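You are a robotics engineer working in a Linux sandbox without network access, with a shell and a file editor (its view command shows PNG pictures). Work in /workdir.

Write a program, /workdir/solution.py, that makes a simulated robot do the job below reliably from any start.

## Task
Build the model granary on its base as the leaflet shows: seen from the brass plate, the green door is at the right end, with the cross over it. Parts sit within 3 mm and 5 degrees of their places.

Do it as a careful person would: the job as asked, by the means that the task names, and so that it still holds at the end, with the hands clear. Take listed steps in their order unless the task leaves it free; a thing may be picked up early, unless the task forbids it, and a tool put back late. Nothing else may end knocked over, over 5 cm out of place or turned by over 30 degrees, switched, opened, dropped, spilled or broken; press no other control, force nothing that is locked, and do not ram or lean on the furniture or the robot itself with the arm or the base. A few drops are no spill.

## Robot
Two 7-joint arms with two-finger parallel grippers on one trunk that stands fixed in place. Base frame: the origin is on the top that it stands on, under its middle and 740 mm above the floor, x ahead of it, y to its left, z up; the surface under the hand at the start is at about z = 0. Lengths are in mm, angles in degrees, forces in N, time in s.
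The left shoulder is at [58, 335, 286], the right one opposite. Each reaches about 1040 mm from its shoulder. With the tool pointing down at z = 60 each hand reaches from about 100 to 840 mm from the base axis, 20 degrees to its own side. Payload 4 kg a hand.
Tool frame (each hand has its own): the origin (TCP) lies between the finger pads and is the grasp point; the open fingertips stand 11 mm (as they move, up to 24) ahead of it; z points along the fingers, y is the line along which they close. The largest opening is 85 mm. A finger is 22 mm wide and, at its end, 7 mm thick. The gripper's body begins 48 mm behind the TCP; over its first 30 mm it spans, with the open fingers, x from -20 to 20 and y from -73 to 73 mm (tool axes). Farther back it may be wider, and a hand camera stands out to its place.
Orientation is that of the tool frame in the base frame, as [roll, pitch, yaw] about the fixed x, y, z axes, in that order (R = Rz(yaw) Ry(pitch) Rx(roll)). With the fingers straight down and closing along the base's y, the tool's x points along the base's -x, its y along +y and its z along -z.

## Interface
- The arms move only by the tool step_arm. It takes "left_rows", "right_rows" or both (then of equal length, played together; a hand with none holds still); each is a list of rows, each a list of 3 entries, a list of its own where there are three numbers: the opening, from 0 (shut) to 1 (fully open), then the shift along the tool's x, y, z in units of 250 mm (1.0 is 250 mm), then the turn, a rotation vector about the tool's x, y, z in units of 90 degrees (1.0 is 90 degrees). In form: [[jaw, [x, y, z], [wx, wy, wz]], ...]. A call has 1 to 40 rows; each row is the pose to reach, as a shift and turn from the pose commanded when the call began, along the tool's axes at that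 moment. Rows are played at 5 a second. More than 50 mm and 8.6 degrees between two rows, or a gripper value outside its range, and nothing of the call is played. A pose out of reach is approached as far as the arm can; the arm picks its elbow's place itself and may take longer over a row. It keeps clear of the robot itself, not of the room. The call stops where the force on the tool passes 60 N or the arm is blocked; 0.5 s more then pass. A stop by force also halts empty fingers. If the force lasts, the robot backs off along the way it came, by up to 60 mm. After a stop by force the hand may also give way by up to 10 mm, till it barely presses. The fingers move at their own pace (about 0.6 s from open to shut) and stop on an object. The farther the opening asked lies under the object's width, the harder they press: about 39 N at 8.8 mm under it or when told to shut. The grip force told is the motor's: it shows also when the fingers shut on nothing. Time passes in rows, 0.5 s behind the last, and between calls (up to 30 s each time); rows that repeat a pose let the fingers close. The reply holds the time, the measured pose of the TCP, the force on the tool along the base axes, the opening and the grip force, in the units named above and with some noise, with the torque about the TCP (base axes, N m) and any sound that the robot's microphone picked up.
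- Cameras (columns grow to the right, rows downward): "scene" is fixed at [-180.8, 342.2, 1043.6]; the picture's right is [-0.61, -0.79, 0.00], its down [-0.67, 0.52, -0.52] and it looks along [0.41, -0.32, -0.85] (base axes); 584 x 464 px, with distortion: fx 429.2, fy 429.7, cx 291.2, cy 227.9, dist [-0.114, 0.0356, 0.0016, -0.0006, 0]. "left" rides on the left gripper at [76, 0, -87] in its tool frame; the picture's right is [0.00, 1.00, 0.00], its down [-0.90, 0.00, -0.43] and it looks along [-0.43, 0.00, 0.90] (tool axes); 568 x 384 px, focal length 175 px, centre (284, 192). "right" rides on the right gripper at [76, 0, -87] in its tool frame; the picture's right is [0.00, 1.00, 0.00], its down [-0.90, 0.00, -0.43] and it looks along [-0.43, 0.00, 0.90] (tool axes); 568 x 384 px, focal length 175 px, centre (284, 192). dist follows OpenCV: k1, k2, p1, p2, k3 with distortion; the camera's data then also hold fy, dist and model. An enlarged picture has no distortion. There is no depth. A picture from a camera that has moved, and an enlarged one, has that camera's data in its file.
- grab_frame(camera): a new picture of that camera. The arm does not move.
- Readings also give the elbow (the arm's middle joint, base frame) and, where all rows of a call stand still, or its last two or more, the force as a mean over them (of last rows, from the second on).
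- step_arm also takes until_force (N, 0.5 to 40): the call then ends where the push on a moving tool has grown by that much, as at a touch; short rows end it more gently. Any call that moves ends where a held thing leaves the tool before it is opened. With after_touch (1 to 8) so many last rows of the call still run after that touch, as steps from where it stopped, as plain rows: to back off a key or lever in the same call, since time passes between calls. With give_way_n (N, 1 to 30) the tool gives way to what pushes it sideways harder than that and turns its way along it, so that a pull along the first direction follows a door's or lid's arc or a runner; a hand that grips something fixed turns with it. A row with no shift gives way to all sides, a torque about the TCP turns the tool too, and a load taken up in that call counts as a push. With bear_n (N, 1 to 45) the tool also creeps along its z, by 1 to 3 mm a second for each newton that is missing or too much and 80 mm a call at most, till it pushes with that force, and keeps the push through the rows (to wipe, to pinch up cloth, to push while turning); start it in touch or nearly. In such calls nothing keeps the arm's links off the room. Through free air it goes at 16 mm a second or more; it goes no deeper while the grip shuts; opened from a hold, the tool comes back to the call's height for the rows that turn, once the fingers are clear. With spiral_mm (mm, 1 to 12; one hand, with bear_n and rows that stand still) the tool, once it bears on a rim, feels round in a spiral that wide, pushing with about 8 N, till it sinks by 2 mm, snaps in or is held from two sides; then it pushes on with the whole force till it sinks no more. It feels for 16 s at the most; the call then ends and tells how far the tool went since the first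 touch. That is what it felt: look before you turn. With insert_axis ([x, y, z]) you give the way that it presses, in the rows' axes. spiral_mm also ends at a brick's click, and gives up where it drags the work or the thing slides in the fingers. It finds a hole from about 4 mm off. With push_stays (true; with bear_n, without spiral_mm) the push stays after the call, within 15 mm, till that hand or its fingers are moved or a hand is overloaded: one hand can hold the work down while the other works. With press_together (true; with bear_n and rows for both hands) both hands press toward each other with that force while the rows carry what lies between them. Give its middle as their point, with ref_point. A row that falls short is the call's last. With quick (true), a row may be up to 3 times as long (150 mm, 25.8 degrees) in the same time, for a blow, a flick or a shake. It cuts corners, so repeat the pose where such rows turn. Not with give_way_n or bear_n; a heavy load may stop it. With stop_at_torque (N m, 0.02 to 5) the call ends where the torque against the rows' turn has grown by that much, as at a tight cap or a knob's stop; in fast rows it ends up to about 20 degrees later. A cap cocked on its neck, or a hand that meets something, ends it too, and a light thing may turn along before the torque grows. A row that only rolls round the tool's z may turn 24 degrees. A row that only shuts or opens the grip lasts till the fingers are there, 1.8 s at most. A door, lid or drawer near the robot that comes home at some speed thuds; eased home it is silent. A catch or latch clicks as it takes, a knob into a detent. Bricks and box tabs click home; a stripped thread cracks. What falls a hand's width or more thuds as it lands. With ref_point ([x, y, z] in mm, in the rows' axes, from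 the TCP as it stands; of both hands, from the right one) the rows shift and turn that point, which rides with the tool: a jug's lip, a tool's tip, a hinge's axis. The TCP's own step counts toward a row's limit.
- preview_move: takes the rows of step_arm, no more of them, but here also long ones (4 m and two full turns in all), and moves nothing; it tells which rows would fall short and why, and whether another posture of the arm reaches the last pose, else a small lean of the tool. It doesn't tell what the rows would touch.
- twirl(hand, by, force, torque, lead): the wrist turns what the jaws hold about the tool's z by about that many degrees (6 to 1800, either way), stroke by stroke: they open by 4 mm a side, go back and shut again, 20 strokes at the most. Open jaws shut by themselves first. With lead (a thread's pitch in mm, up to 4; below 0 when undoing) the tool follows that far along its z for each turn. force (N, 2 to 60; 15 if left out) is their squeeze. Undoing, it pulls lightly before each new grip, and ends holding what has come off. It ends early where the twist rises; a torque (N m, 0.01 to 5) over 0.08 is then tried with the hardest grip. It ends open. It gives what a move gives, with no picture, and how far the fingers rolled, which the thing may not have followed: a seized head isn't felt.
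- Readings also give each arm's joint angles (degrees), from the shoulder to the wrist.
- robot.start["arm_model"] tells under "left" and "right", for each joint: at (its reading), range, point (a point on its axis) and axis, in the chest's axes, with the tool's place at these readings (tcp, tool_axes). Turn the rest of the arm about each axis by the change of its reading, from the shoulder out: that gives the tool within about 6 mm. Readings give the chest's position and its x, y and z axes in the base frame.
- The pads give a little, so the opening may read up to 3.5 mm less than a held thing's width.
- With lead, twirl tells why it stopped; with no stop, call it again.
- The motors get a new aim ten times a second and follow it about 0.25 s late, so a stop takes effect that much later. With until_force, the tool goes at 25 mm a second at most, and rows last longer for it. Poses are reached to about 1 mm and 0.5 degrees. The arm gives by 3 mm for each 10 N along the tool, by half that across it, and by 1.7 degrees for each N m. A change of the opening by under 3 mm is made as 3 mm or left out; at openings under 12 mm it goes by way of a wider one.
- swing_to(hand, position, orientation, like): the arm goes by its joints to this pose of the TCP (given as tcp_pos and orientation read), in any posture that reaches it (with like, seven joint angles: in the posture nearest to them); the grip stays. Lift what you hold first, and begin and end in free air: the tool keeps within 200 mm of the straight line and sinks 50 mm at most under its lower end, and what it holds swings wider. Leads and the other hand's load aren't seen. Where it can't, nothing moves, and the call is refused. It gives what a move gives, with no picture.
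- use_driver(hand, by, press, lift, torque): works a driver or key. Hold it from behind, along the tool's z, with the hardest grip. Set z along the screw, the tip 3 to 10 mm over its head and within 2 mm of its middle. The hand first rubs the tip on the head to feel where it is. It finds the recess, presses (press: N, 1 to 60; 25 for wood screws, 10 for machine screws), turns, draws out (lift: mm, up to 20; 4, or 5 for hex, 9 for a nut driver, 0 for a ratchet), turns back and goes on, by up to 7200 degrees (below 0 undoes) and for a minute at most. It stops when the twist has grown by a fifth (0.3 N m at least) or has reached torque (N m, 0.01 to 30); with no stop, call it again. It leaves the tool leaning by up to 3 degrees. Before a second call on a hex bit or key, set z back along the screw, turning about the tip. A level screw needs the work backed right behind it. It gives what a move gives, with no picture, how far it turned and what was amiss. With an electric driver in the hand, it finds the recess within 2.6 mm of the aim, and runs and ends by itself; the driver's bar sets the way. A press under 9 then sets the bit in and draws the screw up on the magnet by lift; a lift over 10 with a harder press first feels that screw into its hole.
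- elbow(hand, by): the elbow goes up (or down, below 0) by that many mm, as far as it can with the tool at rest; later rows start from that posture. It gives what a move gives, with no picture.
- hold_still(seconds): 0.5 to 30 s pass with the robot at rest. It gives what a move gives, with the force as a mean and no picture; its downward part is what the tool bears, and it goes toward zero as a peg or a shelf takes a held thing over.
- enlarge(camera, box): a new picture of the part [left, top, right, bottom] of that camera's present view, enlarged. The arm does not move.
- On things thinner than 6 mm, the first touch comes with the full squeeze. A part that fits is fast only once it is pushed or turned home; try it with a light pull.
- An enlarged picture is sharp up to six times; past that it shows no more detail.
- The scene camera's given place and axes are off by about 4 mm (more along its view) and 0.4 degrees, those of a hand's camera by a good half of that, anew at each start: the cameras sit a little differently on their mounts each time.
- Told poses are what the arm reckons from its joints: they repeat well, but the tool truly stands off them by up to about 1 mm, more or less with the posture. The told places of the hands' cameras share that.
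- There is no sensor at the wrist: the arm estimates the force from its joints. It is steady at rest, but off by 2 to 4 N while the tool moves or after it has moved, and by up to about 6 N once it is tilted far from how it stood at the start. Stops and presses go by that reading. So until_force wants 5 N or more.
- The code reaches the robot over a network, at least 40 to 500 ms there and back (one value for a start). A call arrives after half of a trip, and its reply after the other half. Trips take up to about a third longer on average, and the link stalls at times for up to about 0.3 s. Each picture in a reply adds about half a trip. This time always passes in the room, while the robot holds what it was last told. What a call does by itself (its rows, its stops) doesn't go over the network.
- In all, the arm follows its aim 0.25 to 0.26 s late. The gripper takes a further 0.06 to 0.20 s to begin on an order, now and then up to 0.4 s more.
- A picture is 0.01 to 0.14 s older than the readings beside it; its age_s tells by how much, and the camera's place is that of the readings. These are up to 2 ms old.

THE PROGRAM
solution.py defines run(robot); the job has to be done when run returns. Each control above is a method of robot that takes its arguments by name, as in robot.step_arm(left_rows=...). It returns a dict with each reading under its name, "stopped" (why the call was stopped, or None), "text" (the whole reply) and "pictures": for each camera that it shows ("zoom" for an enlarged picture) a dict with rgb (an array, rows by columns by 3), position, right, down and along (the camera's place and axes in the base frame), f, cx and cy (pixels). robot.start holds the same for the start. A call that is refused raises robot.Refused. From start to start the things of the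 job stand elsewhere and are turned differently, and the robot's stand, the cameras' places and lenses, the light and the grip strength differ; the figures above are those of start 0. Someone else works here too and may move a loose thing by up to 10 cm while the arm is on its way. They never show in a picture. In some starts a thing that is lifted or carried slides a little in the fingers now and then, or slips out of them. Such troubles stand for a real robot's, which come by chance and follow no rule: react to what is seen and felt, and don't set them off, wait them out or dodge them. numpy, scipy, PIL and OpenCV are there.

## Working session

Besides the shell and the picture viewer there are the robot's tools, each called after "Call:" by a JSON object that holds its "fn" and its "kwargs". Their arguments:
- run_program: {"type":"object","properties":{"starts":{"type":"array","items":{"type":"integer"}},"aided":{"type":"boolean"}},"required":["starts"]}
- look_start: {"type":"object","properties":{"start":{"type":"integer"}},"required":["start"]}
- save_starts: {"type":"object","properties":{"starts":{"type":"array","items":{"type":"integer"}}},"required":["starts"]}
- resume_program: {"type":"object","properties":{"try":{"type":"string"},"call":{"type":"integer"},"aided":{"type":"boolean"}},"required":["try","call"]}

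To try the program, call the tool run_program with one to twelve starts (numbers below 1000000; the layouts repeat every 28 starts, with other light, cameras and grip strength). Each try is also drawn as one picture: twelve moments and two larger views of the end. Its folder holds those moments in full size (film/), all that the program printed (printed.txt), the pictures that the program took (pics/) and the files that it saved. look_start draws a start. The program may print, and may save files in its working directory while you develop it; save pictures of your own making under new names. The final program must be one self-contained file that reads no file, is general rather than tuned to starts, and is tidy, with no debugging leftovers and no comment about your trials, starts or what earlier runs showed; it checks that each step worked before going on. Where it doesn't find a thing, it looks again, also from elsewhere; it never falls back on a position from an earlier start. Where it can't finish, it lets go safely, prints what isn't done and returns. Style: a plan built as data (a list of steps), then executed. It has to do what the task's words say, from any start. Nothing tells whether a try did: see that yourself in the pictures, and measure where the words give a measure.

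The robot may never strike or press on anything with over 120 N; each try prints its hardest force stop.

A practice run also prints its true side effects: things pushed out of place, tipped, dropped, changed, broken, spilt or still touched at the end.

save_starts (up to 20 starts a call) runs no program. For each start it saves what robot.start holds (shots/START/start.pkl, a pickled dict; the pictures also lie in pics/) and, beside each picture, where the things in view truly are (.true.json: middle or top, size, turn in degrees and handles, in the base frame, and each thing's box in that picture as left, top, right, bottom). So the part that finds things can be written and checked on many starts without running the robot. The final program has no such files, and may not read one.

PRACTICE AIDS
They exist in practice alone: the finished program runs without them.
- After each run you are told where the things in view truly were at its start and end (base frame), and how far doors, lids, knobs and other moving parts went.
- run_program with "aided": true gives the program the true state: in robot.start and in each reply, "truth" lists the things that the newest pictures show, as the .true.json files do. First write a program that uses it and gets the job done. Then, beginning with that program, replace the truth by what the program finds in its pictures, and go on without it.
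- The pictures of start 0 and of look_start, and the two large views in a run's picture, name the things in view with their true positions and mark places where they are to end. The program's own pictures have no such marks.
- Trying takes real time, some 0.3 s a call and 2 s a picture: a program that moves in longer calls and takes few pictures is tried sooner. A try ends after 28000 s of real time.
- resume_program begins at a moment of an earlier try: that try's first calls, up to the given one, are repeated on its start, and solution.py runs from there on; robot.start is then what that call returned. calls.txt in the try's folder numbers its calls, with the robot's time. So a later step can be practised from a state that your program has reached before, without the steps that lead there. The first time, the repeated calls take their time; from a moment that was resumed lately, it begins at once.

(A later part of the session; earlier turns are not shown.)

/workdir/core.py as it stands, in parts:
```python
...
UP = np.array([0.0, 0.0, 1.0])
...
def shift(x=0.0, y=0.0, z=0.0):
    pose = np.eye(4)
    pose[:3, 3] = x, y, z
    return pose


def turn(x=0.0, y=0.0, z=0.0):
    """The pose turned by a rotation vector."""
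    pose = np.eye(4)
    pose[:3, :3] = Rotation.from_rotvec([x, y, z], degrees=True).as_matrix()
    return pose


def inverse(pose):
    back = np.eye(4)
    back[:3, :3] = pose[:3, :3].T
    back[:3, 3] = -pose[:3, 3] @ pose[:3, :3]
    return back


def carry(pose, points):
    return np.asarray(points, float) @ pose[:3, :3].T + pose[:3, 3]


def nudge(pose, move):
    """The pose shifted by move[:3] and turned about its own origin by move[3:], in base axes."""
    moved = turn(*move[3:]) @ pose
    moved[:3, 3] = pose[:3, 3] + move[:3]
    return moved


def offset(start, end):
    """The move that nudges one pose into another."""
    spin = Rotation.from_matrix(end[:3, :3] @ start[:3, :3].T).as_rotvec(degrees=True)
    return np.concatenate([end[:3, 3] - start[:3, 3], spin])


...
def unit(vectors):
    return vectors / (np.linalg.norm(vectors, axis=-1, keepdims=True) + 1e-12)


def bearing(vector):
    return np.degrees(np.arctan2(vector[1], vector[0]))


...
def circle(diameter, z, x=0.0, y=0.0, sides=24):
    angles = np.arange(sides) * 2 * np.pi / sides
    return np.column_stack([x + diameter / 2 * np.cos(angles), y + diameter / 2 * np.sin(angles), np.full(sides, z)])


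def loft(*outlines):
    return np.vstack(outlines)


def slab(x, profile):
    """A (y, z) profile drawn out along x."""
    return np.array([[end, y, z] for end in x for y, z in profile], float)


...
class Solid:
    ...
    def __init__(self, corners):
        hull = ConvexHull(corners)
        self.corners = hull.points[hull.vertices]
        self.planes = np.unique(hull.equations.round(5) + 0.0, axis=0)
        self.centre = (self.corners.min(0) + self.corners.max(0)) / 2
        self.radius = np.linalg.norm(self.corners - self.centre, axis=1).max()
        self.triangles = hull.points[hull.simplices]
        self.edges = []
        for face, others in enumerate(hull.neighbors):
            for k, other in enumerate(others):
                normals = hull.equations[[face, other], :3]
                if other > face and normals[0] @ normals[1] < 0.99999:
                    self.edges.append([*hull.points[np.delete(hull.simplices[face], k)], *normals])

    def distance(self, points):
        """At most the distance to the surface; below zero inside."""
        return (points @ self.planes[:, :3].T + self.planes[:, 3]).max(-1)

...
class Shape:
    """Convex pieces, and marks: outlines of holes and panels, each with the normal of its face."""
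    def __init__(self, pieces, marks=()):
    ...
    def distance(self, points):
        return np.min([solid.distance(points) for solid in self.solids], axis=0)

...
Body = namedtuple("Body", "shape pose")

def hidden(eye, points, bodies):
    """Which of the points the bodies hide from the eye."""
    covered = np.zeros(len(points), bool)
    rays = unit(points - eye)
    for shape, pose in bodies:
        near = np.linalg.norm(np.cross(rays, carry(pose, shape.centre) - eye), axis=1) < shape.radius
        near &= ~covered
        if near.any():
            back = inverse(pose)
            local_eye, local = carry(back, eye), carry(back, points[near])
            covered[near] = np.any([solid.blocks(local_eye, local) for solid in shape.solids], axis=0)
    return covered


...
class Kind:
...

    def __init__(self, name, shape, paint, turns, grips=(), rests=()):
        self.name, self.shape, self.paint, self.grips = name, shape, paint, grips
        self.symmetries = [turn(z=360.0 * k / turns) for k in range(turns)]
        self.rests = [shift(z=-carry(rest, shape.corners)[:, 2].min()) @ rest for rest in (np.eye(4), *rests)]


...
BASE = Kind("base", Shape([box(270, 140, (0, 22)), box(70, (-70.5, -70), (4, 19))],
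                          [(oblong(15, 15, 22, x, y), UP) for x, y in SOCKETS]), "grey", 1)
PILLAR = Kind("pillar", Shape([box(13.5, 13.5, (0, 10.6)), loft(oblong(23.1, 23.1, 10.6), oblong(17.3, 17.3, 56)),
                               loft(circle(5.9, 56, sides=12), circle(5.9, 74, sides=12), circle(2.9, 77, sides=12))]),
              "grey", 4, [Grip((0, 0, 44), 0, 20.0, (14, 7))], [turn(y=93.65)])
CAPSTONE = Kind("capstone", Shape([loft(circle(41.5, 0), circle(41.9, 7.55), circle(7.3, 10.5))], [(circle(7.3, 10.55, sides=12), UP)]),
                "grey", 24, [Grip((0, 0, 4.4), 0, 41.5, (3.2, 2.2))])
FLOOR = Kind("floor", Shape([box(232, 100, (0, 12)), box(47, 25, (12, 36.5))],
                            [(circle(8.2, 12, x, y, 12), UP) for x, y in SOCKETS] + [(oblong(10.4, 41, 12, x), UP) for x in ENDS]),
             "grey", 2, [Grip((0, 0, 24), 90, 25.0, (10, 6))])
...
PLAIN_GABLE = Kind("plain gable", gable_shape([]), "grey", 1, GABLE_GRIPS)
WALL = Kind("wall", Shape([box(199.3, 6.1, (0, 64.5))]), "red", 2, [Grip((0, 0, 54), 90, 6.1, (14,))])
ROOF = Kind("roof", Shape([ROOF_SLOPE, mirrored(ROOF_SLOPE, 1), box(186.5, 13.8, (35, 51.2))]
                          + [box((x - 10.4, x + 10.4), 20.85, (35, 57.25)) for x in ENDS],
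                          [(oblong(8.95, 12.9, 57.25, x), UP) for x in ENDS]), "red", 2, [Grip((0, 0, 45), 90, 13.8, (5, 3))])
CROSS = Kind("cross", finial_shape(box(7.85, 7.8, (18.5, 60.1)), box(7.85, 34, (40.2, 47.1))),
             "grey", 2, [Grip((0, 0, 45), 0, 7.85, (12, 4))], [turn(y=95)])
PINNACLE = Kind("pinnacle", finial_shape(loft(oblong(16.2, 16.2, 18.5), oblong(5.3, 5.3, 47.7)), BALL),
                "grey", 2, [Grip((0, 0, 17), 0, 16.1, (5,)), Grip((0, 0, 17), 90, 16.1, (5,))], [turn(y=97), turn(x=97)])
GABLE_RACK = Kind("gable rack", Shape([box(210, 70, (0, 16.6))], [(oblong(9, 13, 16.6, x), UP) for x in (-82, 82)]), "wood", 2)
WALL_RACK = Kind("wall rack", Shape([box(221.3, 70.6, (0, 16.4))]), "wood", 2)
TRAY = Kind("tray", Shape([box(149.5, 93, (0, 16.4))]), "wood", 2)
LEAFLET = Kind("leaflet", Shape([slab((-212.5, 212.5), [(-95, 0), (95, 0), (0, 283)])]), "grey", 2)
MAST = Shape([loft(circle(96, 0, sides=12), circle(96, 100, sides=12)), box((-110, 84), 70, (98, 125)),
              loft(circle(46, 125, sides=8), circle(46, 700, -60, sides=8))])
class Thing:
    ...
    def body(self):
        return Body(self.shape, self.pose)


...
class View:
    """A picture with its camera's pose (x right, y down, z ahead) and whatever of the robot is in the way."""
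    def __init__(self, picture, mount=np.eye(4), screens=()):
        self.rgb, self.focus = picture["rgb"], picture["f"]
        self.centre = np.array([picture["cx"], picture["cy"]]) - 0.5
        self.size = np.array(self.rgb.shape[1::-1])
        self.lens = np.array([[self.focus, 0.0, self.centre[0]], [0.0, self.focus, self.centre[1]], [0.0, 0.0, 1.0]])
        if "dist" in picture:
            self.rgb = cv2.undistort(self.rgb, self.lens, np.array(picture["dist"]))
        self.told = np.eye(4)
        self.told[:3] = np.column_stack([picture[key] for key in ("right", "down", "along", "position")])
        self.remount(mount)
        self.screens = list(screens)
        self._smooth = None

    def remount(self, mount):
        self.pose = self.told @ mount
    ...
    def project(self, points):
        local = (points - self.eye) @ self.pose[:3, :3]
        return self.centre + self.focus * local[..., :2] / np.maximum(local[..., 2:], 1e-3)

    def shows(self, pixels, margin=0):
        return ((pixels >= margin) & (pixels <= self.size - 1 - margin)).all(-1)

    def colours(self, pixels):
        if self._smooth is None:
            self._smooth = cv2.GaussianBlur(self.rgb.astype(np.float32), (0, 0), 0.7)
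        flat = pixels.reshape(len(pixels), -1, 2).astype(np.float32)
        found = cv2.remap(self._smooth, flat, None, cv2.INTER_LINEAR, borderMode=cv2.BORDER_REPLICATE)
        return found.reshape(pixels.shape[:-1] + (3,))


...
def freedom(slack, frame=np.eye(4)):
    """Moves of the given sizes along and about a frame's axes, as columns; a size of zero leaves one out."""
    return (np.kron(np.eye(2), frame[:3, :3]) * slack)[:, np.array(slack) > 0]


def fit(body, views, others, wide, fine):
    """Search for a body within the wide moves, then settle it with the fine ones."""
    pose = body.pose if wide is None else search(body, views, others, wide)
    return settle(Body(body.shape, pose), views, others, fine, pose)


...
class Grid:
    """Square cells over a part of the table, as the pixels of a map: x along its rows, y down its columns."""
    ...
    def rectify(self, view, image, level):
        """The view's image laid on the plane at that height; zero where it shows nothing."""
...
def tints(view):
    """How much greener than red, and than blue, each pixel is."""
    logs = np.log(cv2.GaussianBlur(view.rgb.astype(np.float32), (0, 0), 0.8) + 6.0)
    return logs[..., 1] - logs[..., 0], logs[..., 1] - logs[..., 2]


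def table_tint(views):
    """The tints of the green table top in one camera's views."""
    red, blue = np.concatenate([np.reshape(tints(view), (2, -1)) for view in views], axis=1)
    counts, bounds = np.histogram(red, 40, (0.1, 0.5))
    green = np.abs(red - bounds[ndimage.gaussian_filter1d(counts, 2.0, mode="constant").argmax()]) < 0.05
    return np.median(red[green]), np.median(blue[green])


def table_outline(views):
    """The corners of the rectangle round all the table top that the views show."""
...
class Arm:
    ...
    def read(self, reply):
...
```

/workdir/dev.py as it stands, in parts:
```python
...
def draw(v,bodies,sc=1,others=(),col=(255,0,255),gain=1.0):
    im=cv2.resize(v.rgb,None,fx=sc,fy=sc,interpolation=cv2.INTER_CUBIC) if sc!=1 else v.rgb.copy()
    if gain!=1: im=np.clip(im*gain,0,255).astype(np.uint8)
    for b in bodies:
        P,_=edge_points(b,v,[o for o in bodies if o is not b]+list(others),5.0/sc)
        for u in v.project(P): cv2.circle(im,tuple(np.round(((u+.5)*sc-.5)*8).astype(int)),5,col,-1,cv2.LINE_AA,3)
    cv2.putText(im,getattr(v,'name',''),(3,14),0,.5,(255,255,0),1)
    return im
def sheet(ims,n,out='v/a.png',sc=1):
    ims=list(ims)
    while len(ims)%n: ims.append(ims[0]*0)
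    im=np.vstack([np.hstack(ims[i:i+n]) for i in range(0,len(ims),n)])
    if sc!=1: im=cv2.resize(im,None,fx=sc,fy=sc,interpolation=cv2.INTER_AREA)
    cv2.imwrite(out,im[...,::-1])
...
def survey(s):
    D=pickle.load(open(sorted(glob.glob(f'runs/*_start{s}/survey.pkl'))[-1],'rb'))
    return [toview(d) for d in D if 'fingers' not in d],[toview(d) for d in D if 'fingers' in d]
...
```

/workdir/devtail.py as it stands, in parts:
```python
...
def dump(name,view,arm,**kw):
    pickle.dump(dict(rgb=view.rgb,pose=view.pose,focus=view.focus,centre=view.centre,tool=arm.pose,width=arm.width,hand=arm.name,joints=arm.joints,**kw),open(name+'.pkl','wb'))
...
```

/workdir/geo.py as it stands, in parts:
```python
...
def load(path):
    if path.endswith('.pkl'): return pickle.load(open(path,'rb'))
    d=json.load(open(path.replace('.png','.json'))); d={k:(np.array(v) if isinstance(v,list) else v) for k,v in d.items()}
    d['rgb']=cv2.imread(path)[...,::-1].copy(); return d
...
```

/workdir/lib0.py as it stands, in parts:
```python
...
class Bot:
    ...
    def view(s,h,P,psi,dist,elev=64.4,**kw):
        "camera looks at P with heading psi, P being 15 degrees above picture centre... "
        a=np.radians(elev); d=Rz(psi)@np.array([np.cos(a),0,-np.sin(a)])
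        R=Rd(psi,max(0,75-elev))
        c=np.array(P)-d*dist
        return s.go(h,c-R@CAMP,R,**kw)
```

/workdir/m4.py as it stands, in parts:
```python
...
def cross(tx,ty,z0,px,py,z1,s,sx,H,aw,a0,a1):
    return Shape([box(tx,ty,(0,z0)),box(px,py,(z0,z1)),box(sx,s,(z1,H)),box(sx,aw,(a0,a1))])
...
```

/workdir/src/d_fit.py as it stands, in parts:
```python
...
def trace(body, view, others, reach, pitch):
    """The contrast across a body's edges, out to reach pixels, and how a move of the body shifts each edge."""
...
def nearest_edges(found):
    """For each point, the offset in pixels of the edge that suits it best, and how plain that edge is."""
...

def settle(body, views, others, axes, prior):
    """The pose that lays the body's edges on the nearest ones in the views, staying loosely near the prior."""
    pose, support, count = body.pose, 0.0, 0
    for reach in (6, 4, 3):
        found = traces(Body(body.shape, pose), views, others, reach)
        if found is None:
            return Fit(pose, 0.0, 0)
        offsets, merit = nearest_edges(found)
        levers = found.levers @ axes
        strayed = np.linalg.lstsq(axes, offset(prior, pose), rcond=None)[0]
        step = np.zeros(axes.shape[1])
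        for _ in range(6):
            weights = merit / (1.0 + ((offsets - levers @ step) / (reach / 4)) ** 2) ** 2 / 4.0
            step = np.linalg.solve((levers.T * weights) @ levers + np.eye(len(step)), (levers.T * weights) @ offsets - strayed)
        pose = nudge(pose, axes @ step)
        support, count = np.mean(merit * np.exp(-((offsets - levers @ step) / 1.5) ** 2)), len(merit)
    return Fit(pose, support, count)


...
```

```bash
cd /workdir && python - <<'EOF'
s=open('src/a_geom.py').read()
s=s.replace('''                    self.edges.append([*hull.points[np.delete(hull.simplices[face], k)], *normals])
''','''                    self.edges.append([*hull.points[np.delete(hull.simplices[face], k)], *normals])
        self.edges = np.array(self.edges)
''')
s=s.replace('''def hidden(eye''','''def strut(start, end, diameter):
    """A round bar between two points."""
    across = unit(np.cross(end - start, [0.1, 0.2, 1.0]))
    ring = circle(diameter, 0.0, sides=8)[:, :2] @ [across, np.cross(unit(end - start), across)]
    return loft(start + ring, end + ring)


def hidden(eye''')
open('src/a_geom.py','w').write(s)

s=open('src/d_fit.py').read()
s=s.replace('''    def colours(self, pixels):''','''    def silhouette(self, bodies):
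        """The pixels that the bodies cover."""
        mask = np.zeros(self.size[::-1], np.uint8)
        for shape, pose in bodies:
            middle = (carry(pose, shape.centre) - self.eye) @ self.pose[:3, :3]
            slack = shape.radius * np.hypot(self.focus, self.size.max() + np.abs(self.centre).max())
            if np.any(np.abs(self.focus * middle[:2] + (self.centre - self.size / 2) * middle[2]) > self.size / 2 * middle[2] + slack):
                continue
            for solid in shape.solids:
                ends = carry(pose, solid.edges[:, :2])
                depth = (ends - self.eye) @ self.pose[:3, 2] - 15.0
                ends, depth = ends[depth.max(1) > 0], depth[depth.max(1) > 0]
                if len(ends):
                    behind = np.minimum(depth, 0.0) / np.minimum(depth - depth[:, ::-1], -1e-9)
                    pixels = self.project(ends + behind[..., None] * (ends[:, ::-1] - ends)).reshape(-1, 2)
                    cv2.fillConvexPoly(mask, cv2.convexHull(np.round(pixels * 4).astype(np.int32)), 1, shift=2)
        return mask > 0

    def colours(self, pixels):''')
open('src/d_fit.py','w').write(s)
EOF
cat > src/g_find.py <<'EOF'
# ---------------------------------------------------------------- finding things on the table

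LEVELS = (3.0, 9.0, 15.0, 27.0, 43.0, 56.0, 68.0)
PAINTS = ("table", "red", "wood", "grey")


def paints(view):
    """For each pixel, how much it looks like each of PAINTS."""
    if view.paints is None:
        red, blue = np.subtract(tints(view), np.reshape(view.tint, (2, 1, 1)), dtype=np.float32)
        table, brick = np.clip((red + 0.17) / 0.1, 0, 1), np.clip((-0.47 - red) / 0.12, 0, 1)
        wood = np.clip(blue / 0.1, 0, 1) * (1 - table - brick)
        view.paints = np.dstack([table, brick, wood, 1 - table - brick - wood])
    return view.paints


def unexplained(view, known, table):
    """The view's paints, with nothing said where it looks past the table or at a known body."""
    covered = ndimage.binary_dilation(view.silhouette([*known, *view.screens]), iterations=3)
    return paints(view) * (view.silhouette([table]) & ~covered)[..., None]


def evidence(images, views, grid):
    """For each of PAINTS, level and cell: how well the views agree that there is such paint."""
    seen = np.array([sum(grid.rectify(view, image, level) for view, image in zip(views, images)) for level in LEVELS])
    table, red, wood, grey = np.moveaxis(seen / (seen.sum(-1, keepdims=True) + 0.7), -1, 0)
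    return np.array([np.minimum(2.5 * table, 1.0), red - 3 * table, wood + 0.5 * (grey + red) - 3 * table,
                     grey + 0.3 * wood - 3 * table])


def template(kind, rest):
    """Probes in and closely round a resting thing, as rows of x, y, level, paint and weight."""
    things = [(kind, rest)] + [(part, rest @ place) for part, place in kind.cargo]
    corners = np.vstack([carry(pose, part.shape.corners) for part, pose in things])
    dice = np.random.default_rng(0)
    levels = dice.integers(0, np.searchsorted(LEVELS, corners[:, 2].max()), 8000)
    points = np.column_stack([dice.uniform(corners.min(0)[:2] - 10, corners.max(0)[:2] + 10, (8000, 2)), np.take(LEVELS, levels)])
    distances = np.array([part.shape.distance(carry(inverse(pose), points)) for part, pose in things])
    paint = np.take([PAINTS.index(part.paint) for part, _ in things], distances.argmin(0))
    outside = np.min([part.shape.distance(carry(inverse(pose), points - drop * UP))
                      for part, pose in things for drop in (-20, -10, 0, 10, 20)], axis=0)
    inside, halo = np.flatnonzero(distances.min(0) < -0.7)[:130], np.flatnonzero((outside > 3.5) & (outside < 10))[:110]
    return np.vstack([np.column_stack([points[inside, :2], levels[inside], paint[inside], np.full(len(inside), 0.6 / len(inside))]),
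                      np.column_stack([points[halo, :2], levels[halo], 0 * halo, np.full(len(halo), 0.4 / len(halo))])])


def likely_poses(kind, rest, maps, grid, count):
    """The places where the evidence suits a thing that rests in this way, the best first."""
    probes = template(kind, rest)
    middle = probes[probes[:, 3] > 0, :2].mean(0)
    probes[:, :2] -= middle
    extent = np.abs(probes[:, :2]).max()
    pad = int(1.5 * extent / grid.cell) + 6
    padded = np.pad(maps.astype(np.float32), ((0, 0), (0, 0), (pad, pad), (pad, pad)))
    layers = np.ravel_multi_index((probes[:, 3].astype(int), probes[:, 2].astype(int), pad, pad), padded.shape)

    def scores(cells, yaw):
        steps = np.round(carry(turn(z=yaw), probes[:, :3])[:, :2] / grid.cell).astype(int)
        return padded.ravel()[(cells @ [1, padded.shape[3]])[:, None] + (layers + steps @ [1, padded.shape[3]])] @ probes[:, 4]

    stride = 1 if extent < 60 else 3
    used = np.unique(probes[probes[:, 3] > 0, 2]).astype(int)
    cells = np.argwhere(maps[1:, used, ::stride, ::stride].max((0, 1)) > 0.3)[:, ::-1] * stride
    span = 360.0 / len(kind.symmetries) if rest[2, 2] > 0.99 else 360.0
    yaws = np.arange(0.0, span, 15.0 if extent < 60 else 5.0)
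    table = np.array([scores(cells, yaw) for yaw in yaws])
    found = []
    while len(found) < count and table.size and table.max() > 0.3:
        k, cell = np.unravel_index(table.argmax(), table.shape)
        found.append((table[k, cell], shift(*(grid.low + cells[cell] * grid.cell)) @ turn(z=yaws[k]) @ shift(*-middle) @ rest))
        table[:, np.linalg.norm(cells - cells[cell], axis=1) * grid.cell < max(18.0, extent / 2)] = 0.0
    return found


EOF
python - <<'EOF'
s=open('/workdir/src/c_parts.py').read()
s=s.replace('''    def __init__(self, name, shape, paint, turns, grips=(), rests=()):
        self.name, self.shape, self.paint, self.grips = name, shape, paint, grips''','''    def __init__(self, name, shape, paint, turns, grips=(), rests=(), cargo=()):
        self.name, self.shape, self.paint, self.grips, self.cargo = name, shape, paint, grips, cargo''')
s=s.replace('''for x in (-82, 82)]), "wood", 2)''','''for x in (-82, 82)]), "wood", 2,
                  cargo=[(PLAIN_GABLE, turn(z=yaw) @ shift(28, 0, 16.6)) for yaw in (0, 180)])''')
s=s.replace('''70.6, (0, 16.4))]), "wood", 2)''','''70.6, (0, 16.4))]), "wood", 2, cargo=[(WALL, shift(0, y, 6.7)) for y in (-20, 20)])''')
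s=s.replace("[turn(y=93.65)])","[turn(y=angle) for angle in (93.65, 50, 120)])")
open('/workdir/src/c_parts.py','w').write(s)
s=open('/workdir/src/d_fit.py').read()
s=s.replace('''        self._smooth = None

    def remount''','''        self.tint = self.paints = self._smooth = None

    def remount''')
open('/workdir/src/d_fit.py','w').write(s)
EOF
cat > build.sh <<'EOF'
#!/bin/sh
cd /workdir; cat src/*.py > core.py
EOF
chmod +x build.sh; ./build.sh
cat > t5.py <<'EOF'
from dev import *
import sys,time
s=int(sys.argv[1]); V,F=survey(s)
d=pickle.load(open(f'shots/{s}/start.pkl','rb')); C=table_outline([View(p) for p in d['pictures'].values()])
for h in('left','right'):
    t=table_tint([v for v in V if v.hand==h])
    for v in V:
        if v.hand==h: v.tint=t
table=Body(Shape([slab((0,),[]) if 0 else np.array([[*c,z] for c in C for z in(-1,0)])]),np.eye(4))
known=[Body(MAST,np.eye(4))]+[Body(Shape([loft(circle(100,0,60,y,12),circle(100,330,60,y,12))]),np.eye(4)) for y in(-330,330)]
grid=Grid(C.min(0),C.max(0),2.5)
t=time.time()
I=[unexplained(v,known,table) for v in V]; print(time.time()-t)
E=evidence(I,V,grid); print(time.time()-t)
for k in (LEAFLET,BASE,ROOF,FLOOR,WALL_RACK,GABLE_RACK,TRAY):
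    R=likely_poses(k,k.rests[0],E,grid,3)
    print(k.name,round(time.time()-t,1))
    for sc,P in R:
        f=fit(Body(k.shape,P),V,[Body(p.shape,P@q) for p,q in k.cargo],freedom((10,10,0,0,0,5)),freedom((5,5,0,0,0,3)))
        print('   %.2f'%sc,P[:2,3].round(),round(bearing(P[:,0])),'->',f.pose[:2,3],round(bearing(f.pose[:,0]),1),'%.2f'%f.support,f.count)
EOF
python t5.py 0
```

```text
0.36748337745666504
1.1367316246032715
leaflet 1.4
   0.66 [ 707. -183.] 95 -> [ 708.76 -183.12] 97.3 0.38 1623
   0.39 [ 771. -277.] 130 -> [ 772.19 -283.03] 132.7 0.17 1309
   0.35 [803. -67.] 175 -> [808.56 -61.74] -177.2 0.22 1158
base 2.2
   0.91 [ 366. -232.] 100 -> [ 365.98 -230.01] 100.5 0.54 1364
   0.69 [ 673. -105.] 95 -> [ 669.3  -111.56] 98.2 0.24 1569
   0.62 [ 697. -268.] -80 -> [ 697.8  -260.91] -81.2 0.25 1406
roof 3.0
   0.72 [507.  38.] 100 -> [504.98  44.51] 101.0 0.66 1792
floor 3.3
   0.82 [ 240. -533.] 25 -> [ 242.29 -531.51] 25.1 0.60 742
   0.73 [ 341. -211.] 100 -> [ 339.1  -212.92] 100.4 0.26 1414
   0.71 [ 394. -249.] 105 -> [ 387.99 -250.85] 101.9 0.24 1460
wall rack 4.1
   0.63 [ 595. -506.] 100 -> [ 597.92 -506.96] 97.5 0.58 470
   0.50 [ 476. -506.] 85 -> [ 475.93 -512.21] 85.4 0.46 453
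   0.48 [483.  34.] 100 -> [483.59  27.59] 101.3 0.44 712
gable rack 4.7
   0.64 [ 475. -510.] 85 -> [ 476.28 -506.36] 85.4 0.63 450
   0.51 [ 595. -502.] 100 -> [ 597.04 -502.79] 97.4 0.49 470
   0.45 [ 249. -524.] 20 -> [ 248.71 -508.33] 24.7 0.32 299
tray 5.3
   0.77 [291.  17.] 95 -> [287.27  13.56] 97.8 0.62 551
   0.58 [ 598. -470.] 100 -> [ 604.32 -471.38] 97.3 0.38 520
   0.58 [ 478. -539.] 85 -> [ 484.45 -537.33] 86.0 0.32 472
```

```bash
cd /workdir && cat >> src/d_fit.py <<'EOF'
def calibrate(views, bodies):
    """How one camera sits on its mount, from its views of bodies that stand on the table."""
    poses, mount = [body.pose for body in bodies], np.zeros(6)
    sliding = freedom((3.0, 3.0, 0.0, 0.0, 0.0, 2.0))
    slack = np.array([2.0, 2.0, 3.0, 0.25, 0.25, 0.25])
    for reach in (6, 4, 3):
        placed = [Body(body.shape, pose) for body, pose in zip(bodies, poses)]
        levers, offsets, merits = [np.zeros((0, 6 + 3 * len(bodies)))], [[]], [[]]
        for view, (k, body) in itertools.product(views, enumerate(placed)):
            found = trace(body, view, placed[:k] + placed[k + 1:], reach, 14.0)
            if found:
                pull, rows = found.levers[:, :3], np.zeros((len(found.points), levers[0].shape[1]))
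                rows[:, :6] = -np.hstack([pull, np.radians(np.cross(found.points - view.eye, pull))]) @ freedom(slack, view.pose)
                rows[:, 6 + 3 * k:9 + 3 * k] = found.levers @ sliding
                for collected, values in zip((levers, offsets, merits), (rows, *nearest_edges(found))):
                    collected.append(values)
        strayed = np.concatenate([mount / slack, np.zeros(3 * len(bodies))])
        step = solve(*map(np.concatenate, (levers, offsets, merits)), strayed, reach / 4)
        mount = mount + step[:6] * slack
        poses = [nudge(pose, sliding @ move) for pose, move in zip(poses, step[6:].reshape(-1, 3))]
        for view in views:
            view.remount(nudge(np.eye(4), mount))
    return nudge(np.eye(4), mount)


EOF
python - <<'EOF'
s=open('/workdir/src/d_fit.py').read()
s=s.replace('''        step = np.zeros(axes.shape[1])
        for _ in range(6):
            weights = merit / (1.0 + ((offsets - levers @ step) / (reach / 4)) ** 2) ** 2 / 4.0
            step = np.linalg.solve((levers.T * weights) @ levers + np.eye(len(step)), (levers.T * weights) @ offsets - strayed)
''','''        step = solve(levers, offsets, merit, strayed, reach / 4)
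''')
s=s.replace('''def settle(body''','''def solve(levers, offsets, merit, strayed, tolerance):
    """The step that takes up most of the offsets, heeding neither stray ones nor moves that they leave open."""
    step = np.zeros(len(strayed))
    for _ in range(6):
        weighted = levers.T * merit / (1.0 + ((offsets - levers @ step) / tolerance) ** 2) ** 2 / 4.0
        step = np.linalg.solve(weighted @ levers + np.eye(len(step)), weighted @ offsets - strayed)
    return step


def settle(body''')
open('/workdir/src/d_fit.py','w').write(s)
EOF
./build.sh
cat > t6.py <<'EOF'
from dev import *
import sys,time
s=int(sys.argv[1]); V,F=survey(s)
d=pickle.load(open(f'shots/{s}/start.pkl','rb')); C=table_outline([View(p) for p in d['pictures'].values()])
for h in('left','right'):
    t=table_tint([v for v in V if v.hand==h])
    for v in V:
        if v.hand==h: v.tint=t
table=Body(Shape([np.array([[*c,z] for c in C for z in(-1,0)])]),np.eye(4))
known=[Body(MAST,np.eye(4))]+[Body(Shape([loft(circle(100,0,60,y,12),circle(100,330,60,y,12))]),np.eye(4)) for y in(-330,330)]
grid=Grid(C.min(0),C.max(0),2.5)
t=time.time()
E=evidence([unexplained(v,known,table) for v in V],V,grid)
B=[]
for k in (LEAFLET,BASE,ROOF,FLOOR,WALL_RACK,GABLE_RACK,TRAY):
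    sc,P=likely_poses(k,k.rests[0],E,grid,1)[0]
    f=fit(Body(k.shape,P),V,[Body(p.shape,P@q) for p,q in k.cargo],freedom((10,10,0,0,0,5)),freedom((5,5,0,0,0,3)))
    B+=[Body(k.shape,f.pose)]+[Body(p.shape,f.pose@q) for p,q in k.cargo]
print(time.time()-t)
ims=[]
for h in('left','right'):
    M=calibrate([v for v in V if v.hand==h],B[1:]); print(h,offset(np.eye(4),M),time.time()-t)
    f=[v for v in F if v.hand==h][0]; f.remount(M); b=f.screens[0]; f.screens=[]
    r=settle(b,[f],[],freedom((2,2,2,0,0,0),b.pose),b.pose); print('fingers',(inverse(b.pose)@r.pose)[:3,3],r.support,r.count)
    ims.append(draw(f,[b],sc=2,gain=2)[:400])
for b in B:
    print([ (lambda r:(r.pose[:2,3],round(r.support,2),r.count))(settle(b,[v for v in V if v.hand==h],[o for o in B if o is not b],freedom((5,5,0,0,0,3)),b.pose)) for h in('left','right')])
sheet(ims,1)
pickle.dump(([(b.shape,b.pose) for b in B],{v.hand:inverse(v.told)@v.pose for v in V}),open(f'/tmp/big{s}.pkl','wb'))
EOF
python t6.py 0
```

```text
3.1581287384033203
left [-0.15 -0.47 -0.57 -0.06  0.08  0.18] 3.352666139602661
fingers [-0.3  -0.32 -0.05] 0.2707781295129105 253
right [-1.33  0.03  0.86 -0.03 -0.05 -0.22] 3.7686073780059814
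fingers [0.54 0.1  0.57] 0.34112681392582994 253
[(array([ 708.4 , -184.87]), np.float64(0.5), 613), (array([ 709.33, -184.32]), np.float64(0.29), 971)]
[(array([ 364.96, -227.97]), np.float64(0.79), 730), (array([ 363.88, -228.45]), np.float64(0.78), 636)]
[(array([504.52,  43.22]), np.float64(0.81), 950), (array([504.1 ,  42.92]), np.float64(0.74), 843)]
[(array([ 244.69, -529.68]), np.float64(0.8), 242), (array([ 243.73, -529.91]), np.float64(0.79), 510)]
[(array([ 598.48, -506.28]), np.float64(0.84), 32), (array([ 598.09, -504.68]), np.float64(0.77), 426)]
[(array([ 617.75, -504.36]), 0.0, 0), (array([ 617.4 , -502.03]), np.float64(0.82), 386)]
[(array([ 578.09, -509.57]), 0.0, 0), (array([ 577.91, -507.65]), np.float64(0.78), 380)]
[(array([ 477.06, -504.56]), np.float64(0.94), 37), (array([ 476.69, -504.09]), np.float64(0.74), 418)]
[(array([ 478.51, -478.45]), 0.0, 0), (array([ 478.29, -476.33]), np.float64(0.59), 471)]
[(array([ 474.05, -534.27]), 0.0, 0), (array([ 474.47, -532.28]), np.float64(0.61), 535)]
[(array([286.36,  13.02]), np.float64(0.72), 295), (array([285.8 ,  13.45]), np.float64(0.73), 258)]
```

View /workdir/v/a.png

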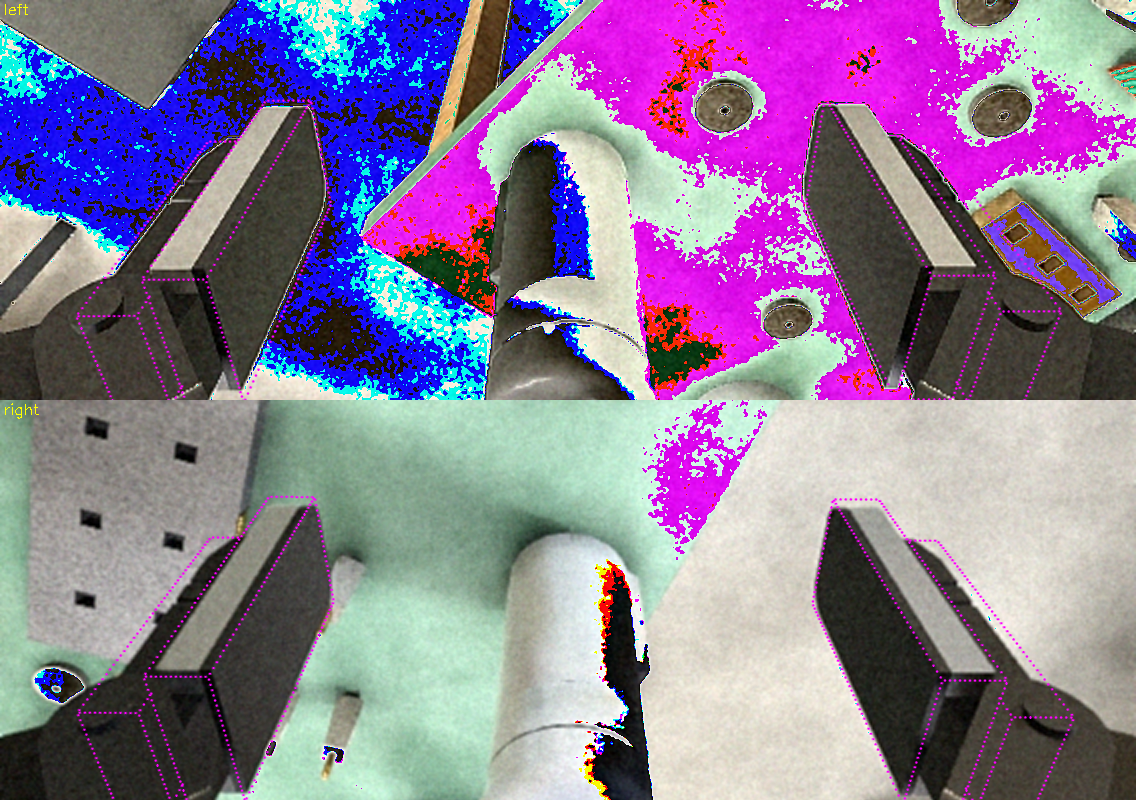

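```bash
cd /workdir && sed -i 's/im=np.clip(im\*gain,0,255)/im=np.clip(im*float(gain),0,255)/' dev.py && cat >> src/g_find.py <<'EOF'
def likeness(body, views, images):
    """How well a body's silhouette covers one unexplained patch in the views: 1 for a perfect match."""
    hit = missed = 0.0
    for view, image in zip(views, images):
        pixels = view.project(carry(body.pose, body.shape.corners))
        if view.shows(pixels).any():
            low, high = np.maximum(pixels.min(0) - 8, 0).astype(int), (pixels.max(0) + 9).astype(int)
            window = np.s_[low[1]:high[1], low[0]:high[0]]
            inside, table, thing = view.silhouette([body])[window], image[window][..., 0], image[window][..., 1:].sum(-1)
            core = ndimage.binary_erosion(inside)
            ring = ndimage.binary_dilation(inside, iterations=6) & ~ndimage.binary_dilation(inside, iterations=2)
            hit += thing[inside].sum()
            missed += 3 * table[core].sum() + 1.5 * thing[ring].sum()
    return hit / (hit + missed + 100.0)


EOF
./build.sh; cat > t7.py <<'EOF'
from dev import *
import sys,time
s=int(sys.argv[1]); V,F=survey(s)
d=pickle.load(open(f'shots/{s}/start.pkl','rb')); C=table_outline([View(p) for p in d['pictures'].values()])
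B,M=pickle.load(open(f'/tmp/big{s}.pkl','rb')); B=[Body(*b) for b in B]
for h in('left','right'):
    t=table_tint([v for v in V if v.hand==h])
    for v in V:
        if v.hand==h: v.tint=t; v.remount(M[h])
table=Body(Shape([np.array([[*c,z] for c in C for z in(-1,0)])]),np.eye(4))
known=[Body(MAST,np.eye(4))]+[Body(Shape([loft(circle(100,0,60,y,12),circle(100,330,60,y,12))]),np.eye(4)) for y in(-330,330)]+B
grid=Grid(C.min(0),C.max(0),2.5)
t=time.time()
I=[unexplained(v,known,table) for v in V]
E=evidence(I,V,grid); print(time.time()-t)
out=[]
for k,n in ((PILLAR,8),(CAPSTONE,8),(CROSS,3),(PINNACLE,8)):
  for j,rest in enumerate(k.rests):
    R=likely_poses(k,rest,E,grid,n if j==0 else 2)
    for sc,P in R:
        W=[v for v in V if v.shows(v.project(P[:3,3]),-30)]
        f=fit(Body(k.shape,P),W,known,freedom((4,4,0,0,0,20) if j==0 else (6,6,3,15,15,15)),freedom((3,3,1,0,0,10) if j==0 else (3,3,3,10,10,10)))
        lk=likeness(Body(k.shape,f.pose),V,I)
        out.append((lk*f.support,k.name,j,sc,f.pose,f.support,lk,f.count))
print(time.time()-t)
for q,n,j,sc,P,su,lk,c in sorted(out,key=lambda o:-o[0])[:30]: print('%.2f'%q,n,j,'sc %.2f'%sc,P[:3,3].round(1),round(bearing(P[:,0])),'su %.2f lk %.2f'%(su,lk),c)
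EOF
python t7.py 0; python t6.py 10 | head -5; python t7.py 10
```

```text
1.0774691104888916
5.3939971923828125
0.78 capstone 0 sc 0.90 [106.8  88.5  -0. ] 2 su 0.84 lk 0.93 187
0.77 capstone 0 sc 0.91 [261.2 164.6  -0.2] 1 su 0.82 lk 0.94 232
0.77 capstone 0 sc 0.93 [346.4 172.1  -0. ] 1 su 0.83 lk 0.93 287
0.76 capstone 0 sc 0.95 [379.6 -23.9  -0.1] 4 su 0.80 lk 0.95 452
0.76 capstone 0 sc 0.92 [381.4 265.9  -0.1] 0 su 0.82 lk 0.93 248
0.75 pillar 0 sc 0.90 [445.5 216.5  -0.1] 12 su 0.79 lk 0.95 268
0.74 pillar 0 sc 0.86 [370.9  34.3  -0.2] 51 su 0.78 lk 0.95 362
0.73 pillar 0 sc 0.83 [ 210.3 -107.6   -0. ] 4 su 0.80 lk 0.92 178
0.73 pillar 0 sc 0.89 [488.3 283.7  -0.5] 37 su 0.79 lk 0.92 317
0.72 pillar 0 sc 0.82 [ 216.7 -261.5    0.1] -2 su 0.76 lk 0.94 149
0.71 capstone 0 sc 0.90 [193.  309.4  -0.2] 4 su 0.80 lk 0.89 173
0.68 pillar 0 sc 0.82 [ 159.8 -126.2    0.1] 11 su 0.77 lk 0.89 173
0.57 cross 0 sc 0.92 [ 557.4 -267.5   -0.5] 13 su 0.63 lk 0.91 398
0.57 pinnacle 0 sc 0.89 [ 681.8 -645.1    0. ] 72 su 0.63 lk 0.90 200
0.32 pinnacle 0 sc 0.89 [ 557.6 -267.5   -0.7] 103 su 0.47 lk 0.67 359
0.27 pillar 3 sc 0.72 [130.4  79.6  36. ] -46 su 0.41 lk 0.68 136
0.22 pinnacle 0 sc 0.89 [449.7 213.6  -0.1] 101 su 0.38 lk 0.57 286
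0.21 pinnacle 0 sc 0.79 [ 158.7 -120.7   -0. ] 78 su 0.40 lk 0.53 178
0.20 pinnacle 0 sc 0.79 [ 217.  -257.8    0.1] 71 su 0.34 lk 0.59 148
0.19 pillar 3 sc 0.72 [218.8 278.3  39.9] -59 su 0.36 lk 0.55 114
0.19 pinnacle 0 sc 0.90 [485.1 279.3  -0. ] 141 su 0.35 lk 0.56 312
0.19 pinnacle 0 sc 0.83 [ 204.9 -105.6    0.1] 16 su 0.35 lk 0.55 199
0.16 cross 0 sc 0.81 [441.7 211.   -0. ] 18 su 0.31 lk 0.53 286
0.16 pinnacle 1 sc 0.71 [369.1 162.9   8.3] -49 su 0.31 lk 0.53 257
0.15 cross 0 sc 0.82 [483.5 280.4   0. ] 149 su 0.28 lk 0.55 324
0.15 pillar 2 sc 0.80 [ 98.9 103.7   5.9] -15 su 0.36 lk 0.42 146
0.15 pinnacle 2 sc 0.77 [370.5 167.6  10.6] -125 su 0.29 lk 0.52 256
0.15 pinnacle 1 sc 0.72 [397.5 -33.1   9.4] -100 su 0.30 lk 0.50 389
0.14 pinnacle 0 sc 0.82 [362.   37.4  -0.1] 13 su 0.30 lk 0.47 350
0.13 pinnacle 2 sc 0.77 [391.7  -4.6  10.2] 1 su 0.27 lk 0.49 401
3.53204083442688
left [ 1.67 -0.37 -0.09  0.1  -0.03 -0.19] 3.701298475265503
fingers [0.22 0.36 0.48] 0.24022818093403284 251
right [-1.56 -0.02  0.21  0.29 -0.16 -0.29] 4.124942064285278
fingers [ 0.74  0.05 -0.16] 0.23201451574680476 252
0.9063832759857178
5.67036771774292
0.81 capstone 0 sc 0.90 [151.5 -12.    0.1] -5 su 0.86 lk 0.95 162
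0.81 capstone 0 sc 0.92 [ 185.9 -120.9    0. ] 0 su 0.85 lk 0.95 236
0.74 capstone 0 sc 0.94 [499.5  -6.1   0. ] 3 su 0.78 lk 0.95 375
0.72 pillar 0 sc 0.79 [ 227.2 -263.2   -0.3] 26 su 0.80 lk 0.90 165
0.72 capstone 0 sc 0.91 [273.3 263.4   0.2] -2 su 0.79 lk 0.91 247
0.72 pillar 0 sc 0.87 [245.2 140.    0.2] 43 su 0.76 lk 0.94 174
0.68 capstone 0 sc 0.90 [161.8 228.2   0. ] 2 su 0.77 lk 0.88 187
0.68 pillar 0 sc 0.91 [375.   74.6   0.2] 27 su 0.75 lk 0.91 347
0.67 pillar 0 sc 0.90 [ 523.5 -165.5    0.2] 38 su 0.73 lk 0.92 356
0.67 capstone 0 sc 0.92 [381.  202.5   0.3] -1 su 0.73 lk 0.92 275
0.66 pillar 0 sc 0.89 [447.3  70.1   0. ] 7 su 0.72 lk 0.92 333
0.55 cross 0 sc 0.87 [ 502.1 -218.9   -0.1] 60 su 0.61 lk 0.90 347
0.54 pinnacle 0 sc 0.79 [ 264.9 -525.     0.1] 82 su 0.66 lk 0.81 135
0.30 pinnacle 0 sc 0.82 [ 501.5 -219.1   -0. ] 143 su 0.45 lk 0.66 328
0.25 pillar 3 sc 0.78 [188.4 207.1  38.4] -58 su 0.40 lk 0.62 129
0.24 pinnacle 0 sc 0.79 [337.1 -44.9   0.1] 105 su 0.38 lk 0.64 268
0.24 pillar 0 sc 0.78 [337.  -49.7  -0. ] 12 su 0.34 lk 0.70 270
0.22 pinnacle 0 sc 0.91 [376.8  79.1  -0.2] 115 su 0.37 lk 0.60 363
0.21 pinnacle 0 sc 0.86 [ 525.4 -160.9    0.4] 136 su 0.36 lk 0.58 382
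0.21 pinnacle 0 sc 0.90 [449.6  74.5   0.2] 96 su 0.35 lk 0.58 323
0.19 pillar 2 sc 0.81 [157.6 244.5   5.1] -17 su 0.34 lk 0.56 134
0.19 pinnacle 0 sc 0.84 [241.2 137.2   0. ] 59 su 0.34 lk 0.56 183
0.17 pillar 2 sc 0.80 [ 167.  -119.9    1.1] 38 su 0.32 lk 0.53 196
0.17 cross 0 sc 0.81 [ 523.3 -162.1   -0.2] 13 su 0.28 lk 0.59 374
0.17 cross 0 sc 0.80 [369.1  76.1   0. ] 167 su 0.30 lk 0.56 389
0.16 pinnacle 2 sc 0.78 [399.4 186.4   7.9] -108 su 0.30 lk 0.53 242
0.14 pinnacle 1 sc 0.71 [371.  184.8  10.6] -91 su 0.27 lk 0.52 239
0.14 pinnacle 0 sc 0.78 [ 203.  -111.4    0. ] 146 su 0.35 lk 0.40 198
0.14 pinnacle 1 sc 0.70 [485.9 -20.5  12.9] -159 su 0.27 lk 0.50 357
0.13 cross 1 sc 0.55 [157.4 204.6   7.8] -41 su 0.29 lk 0.47 176
```

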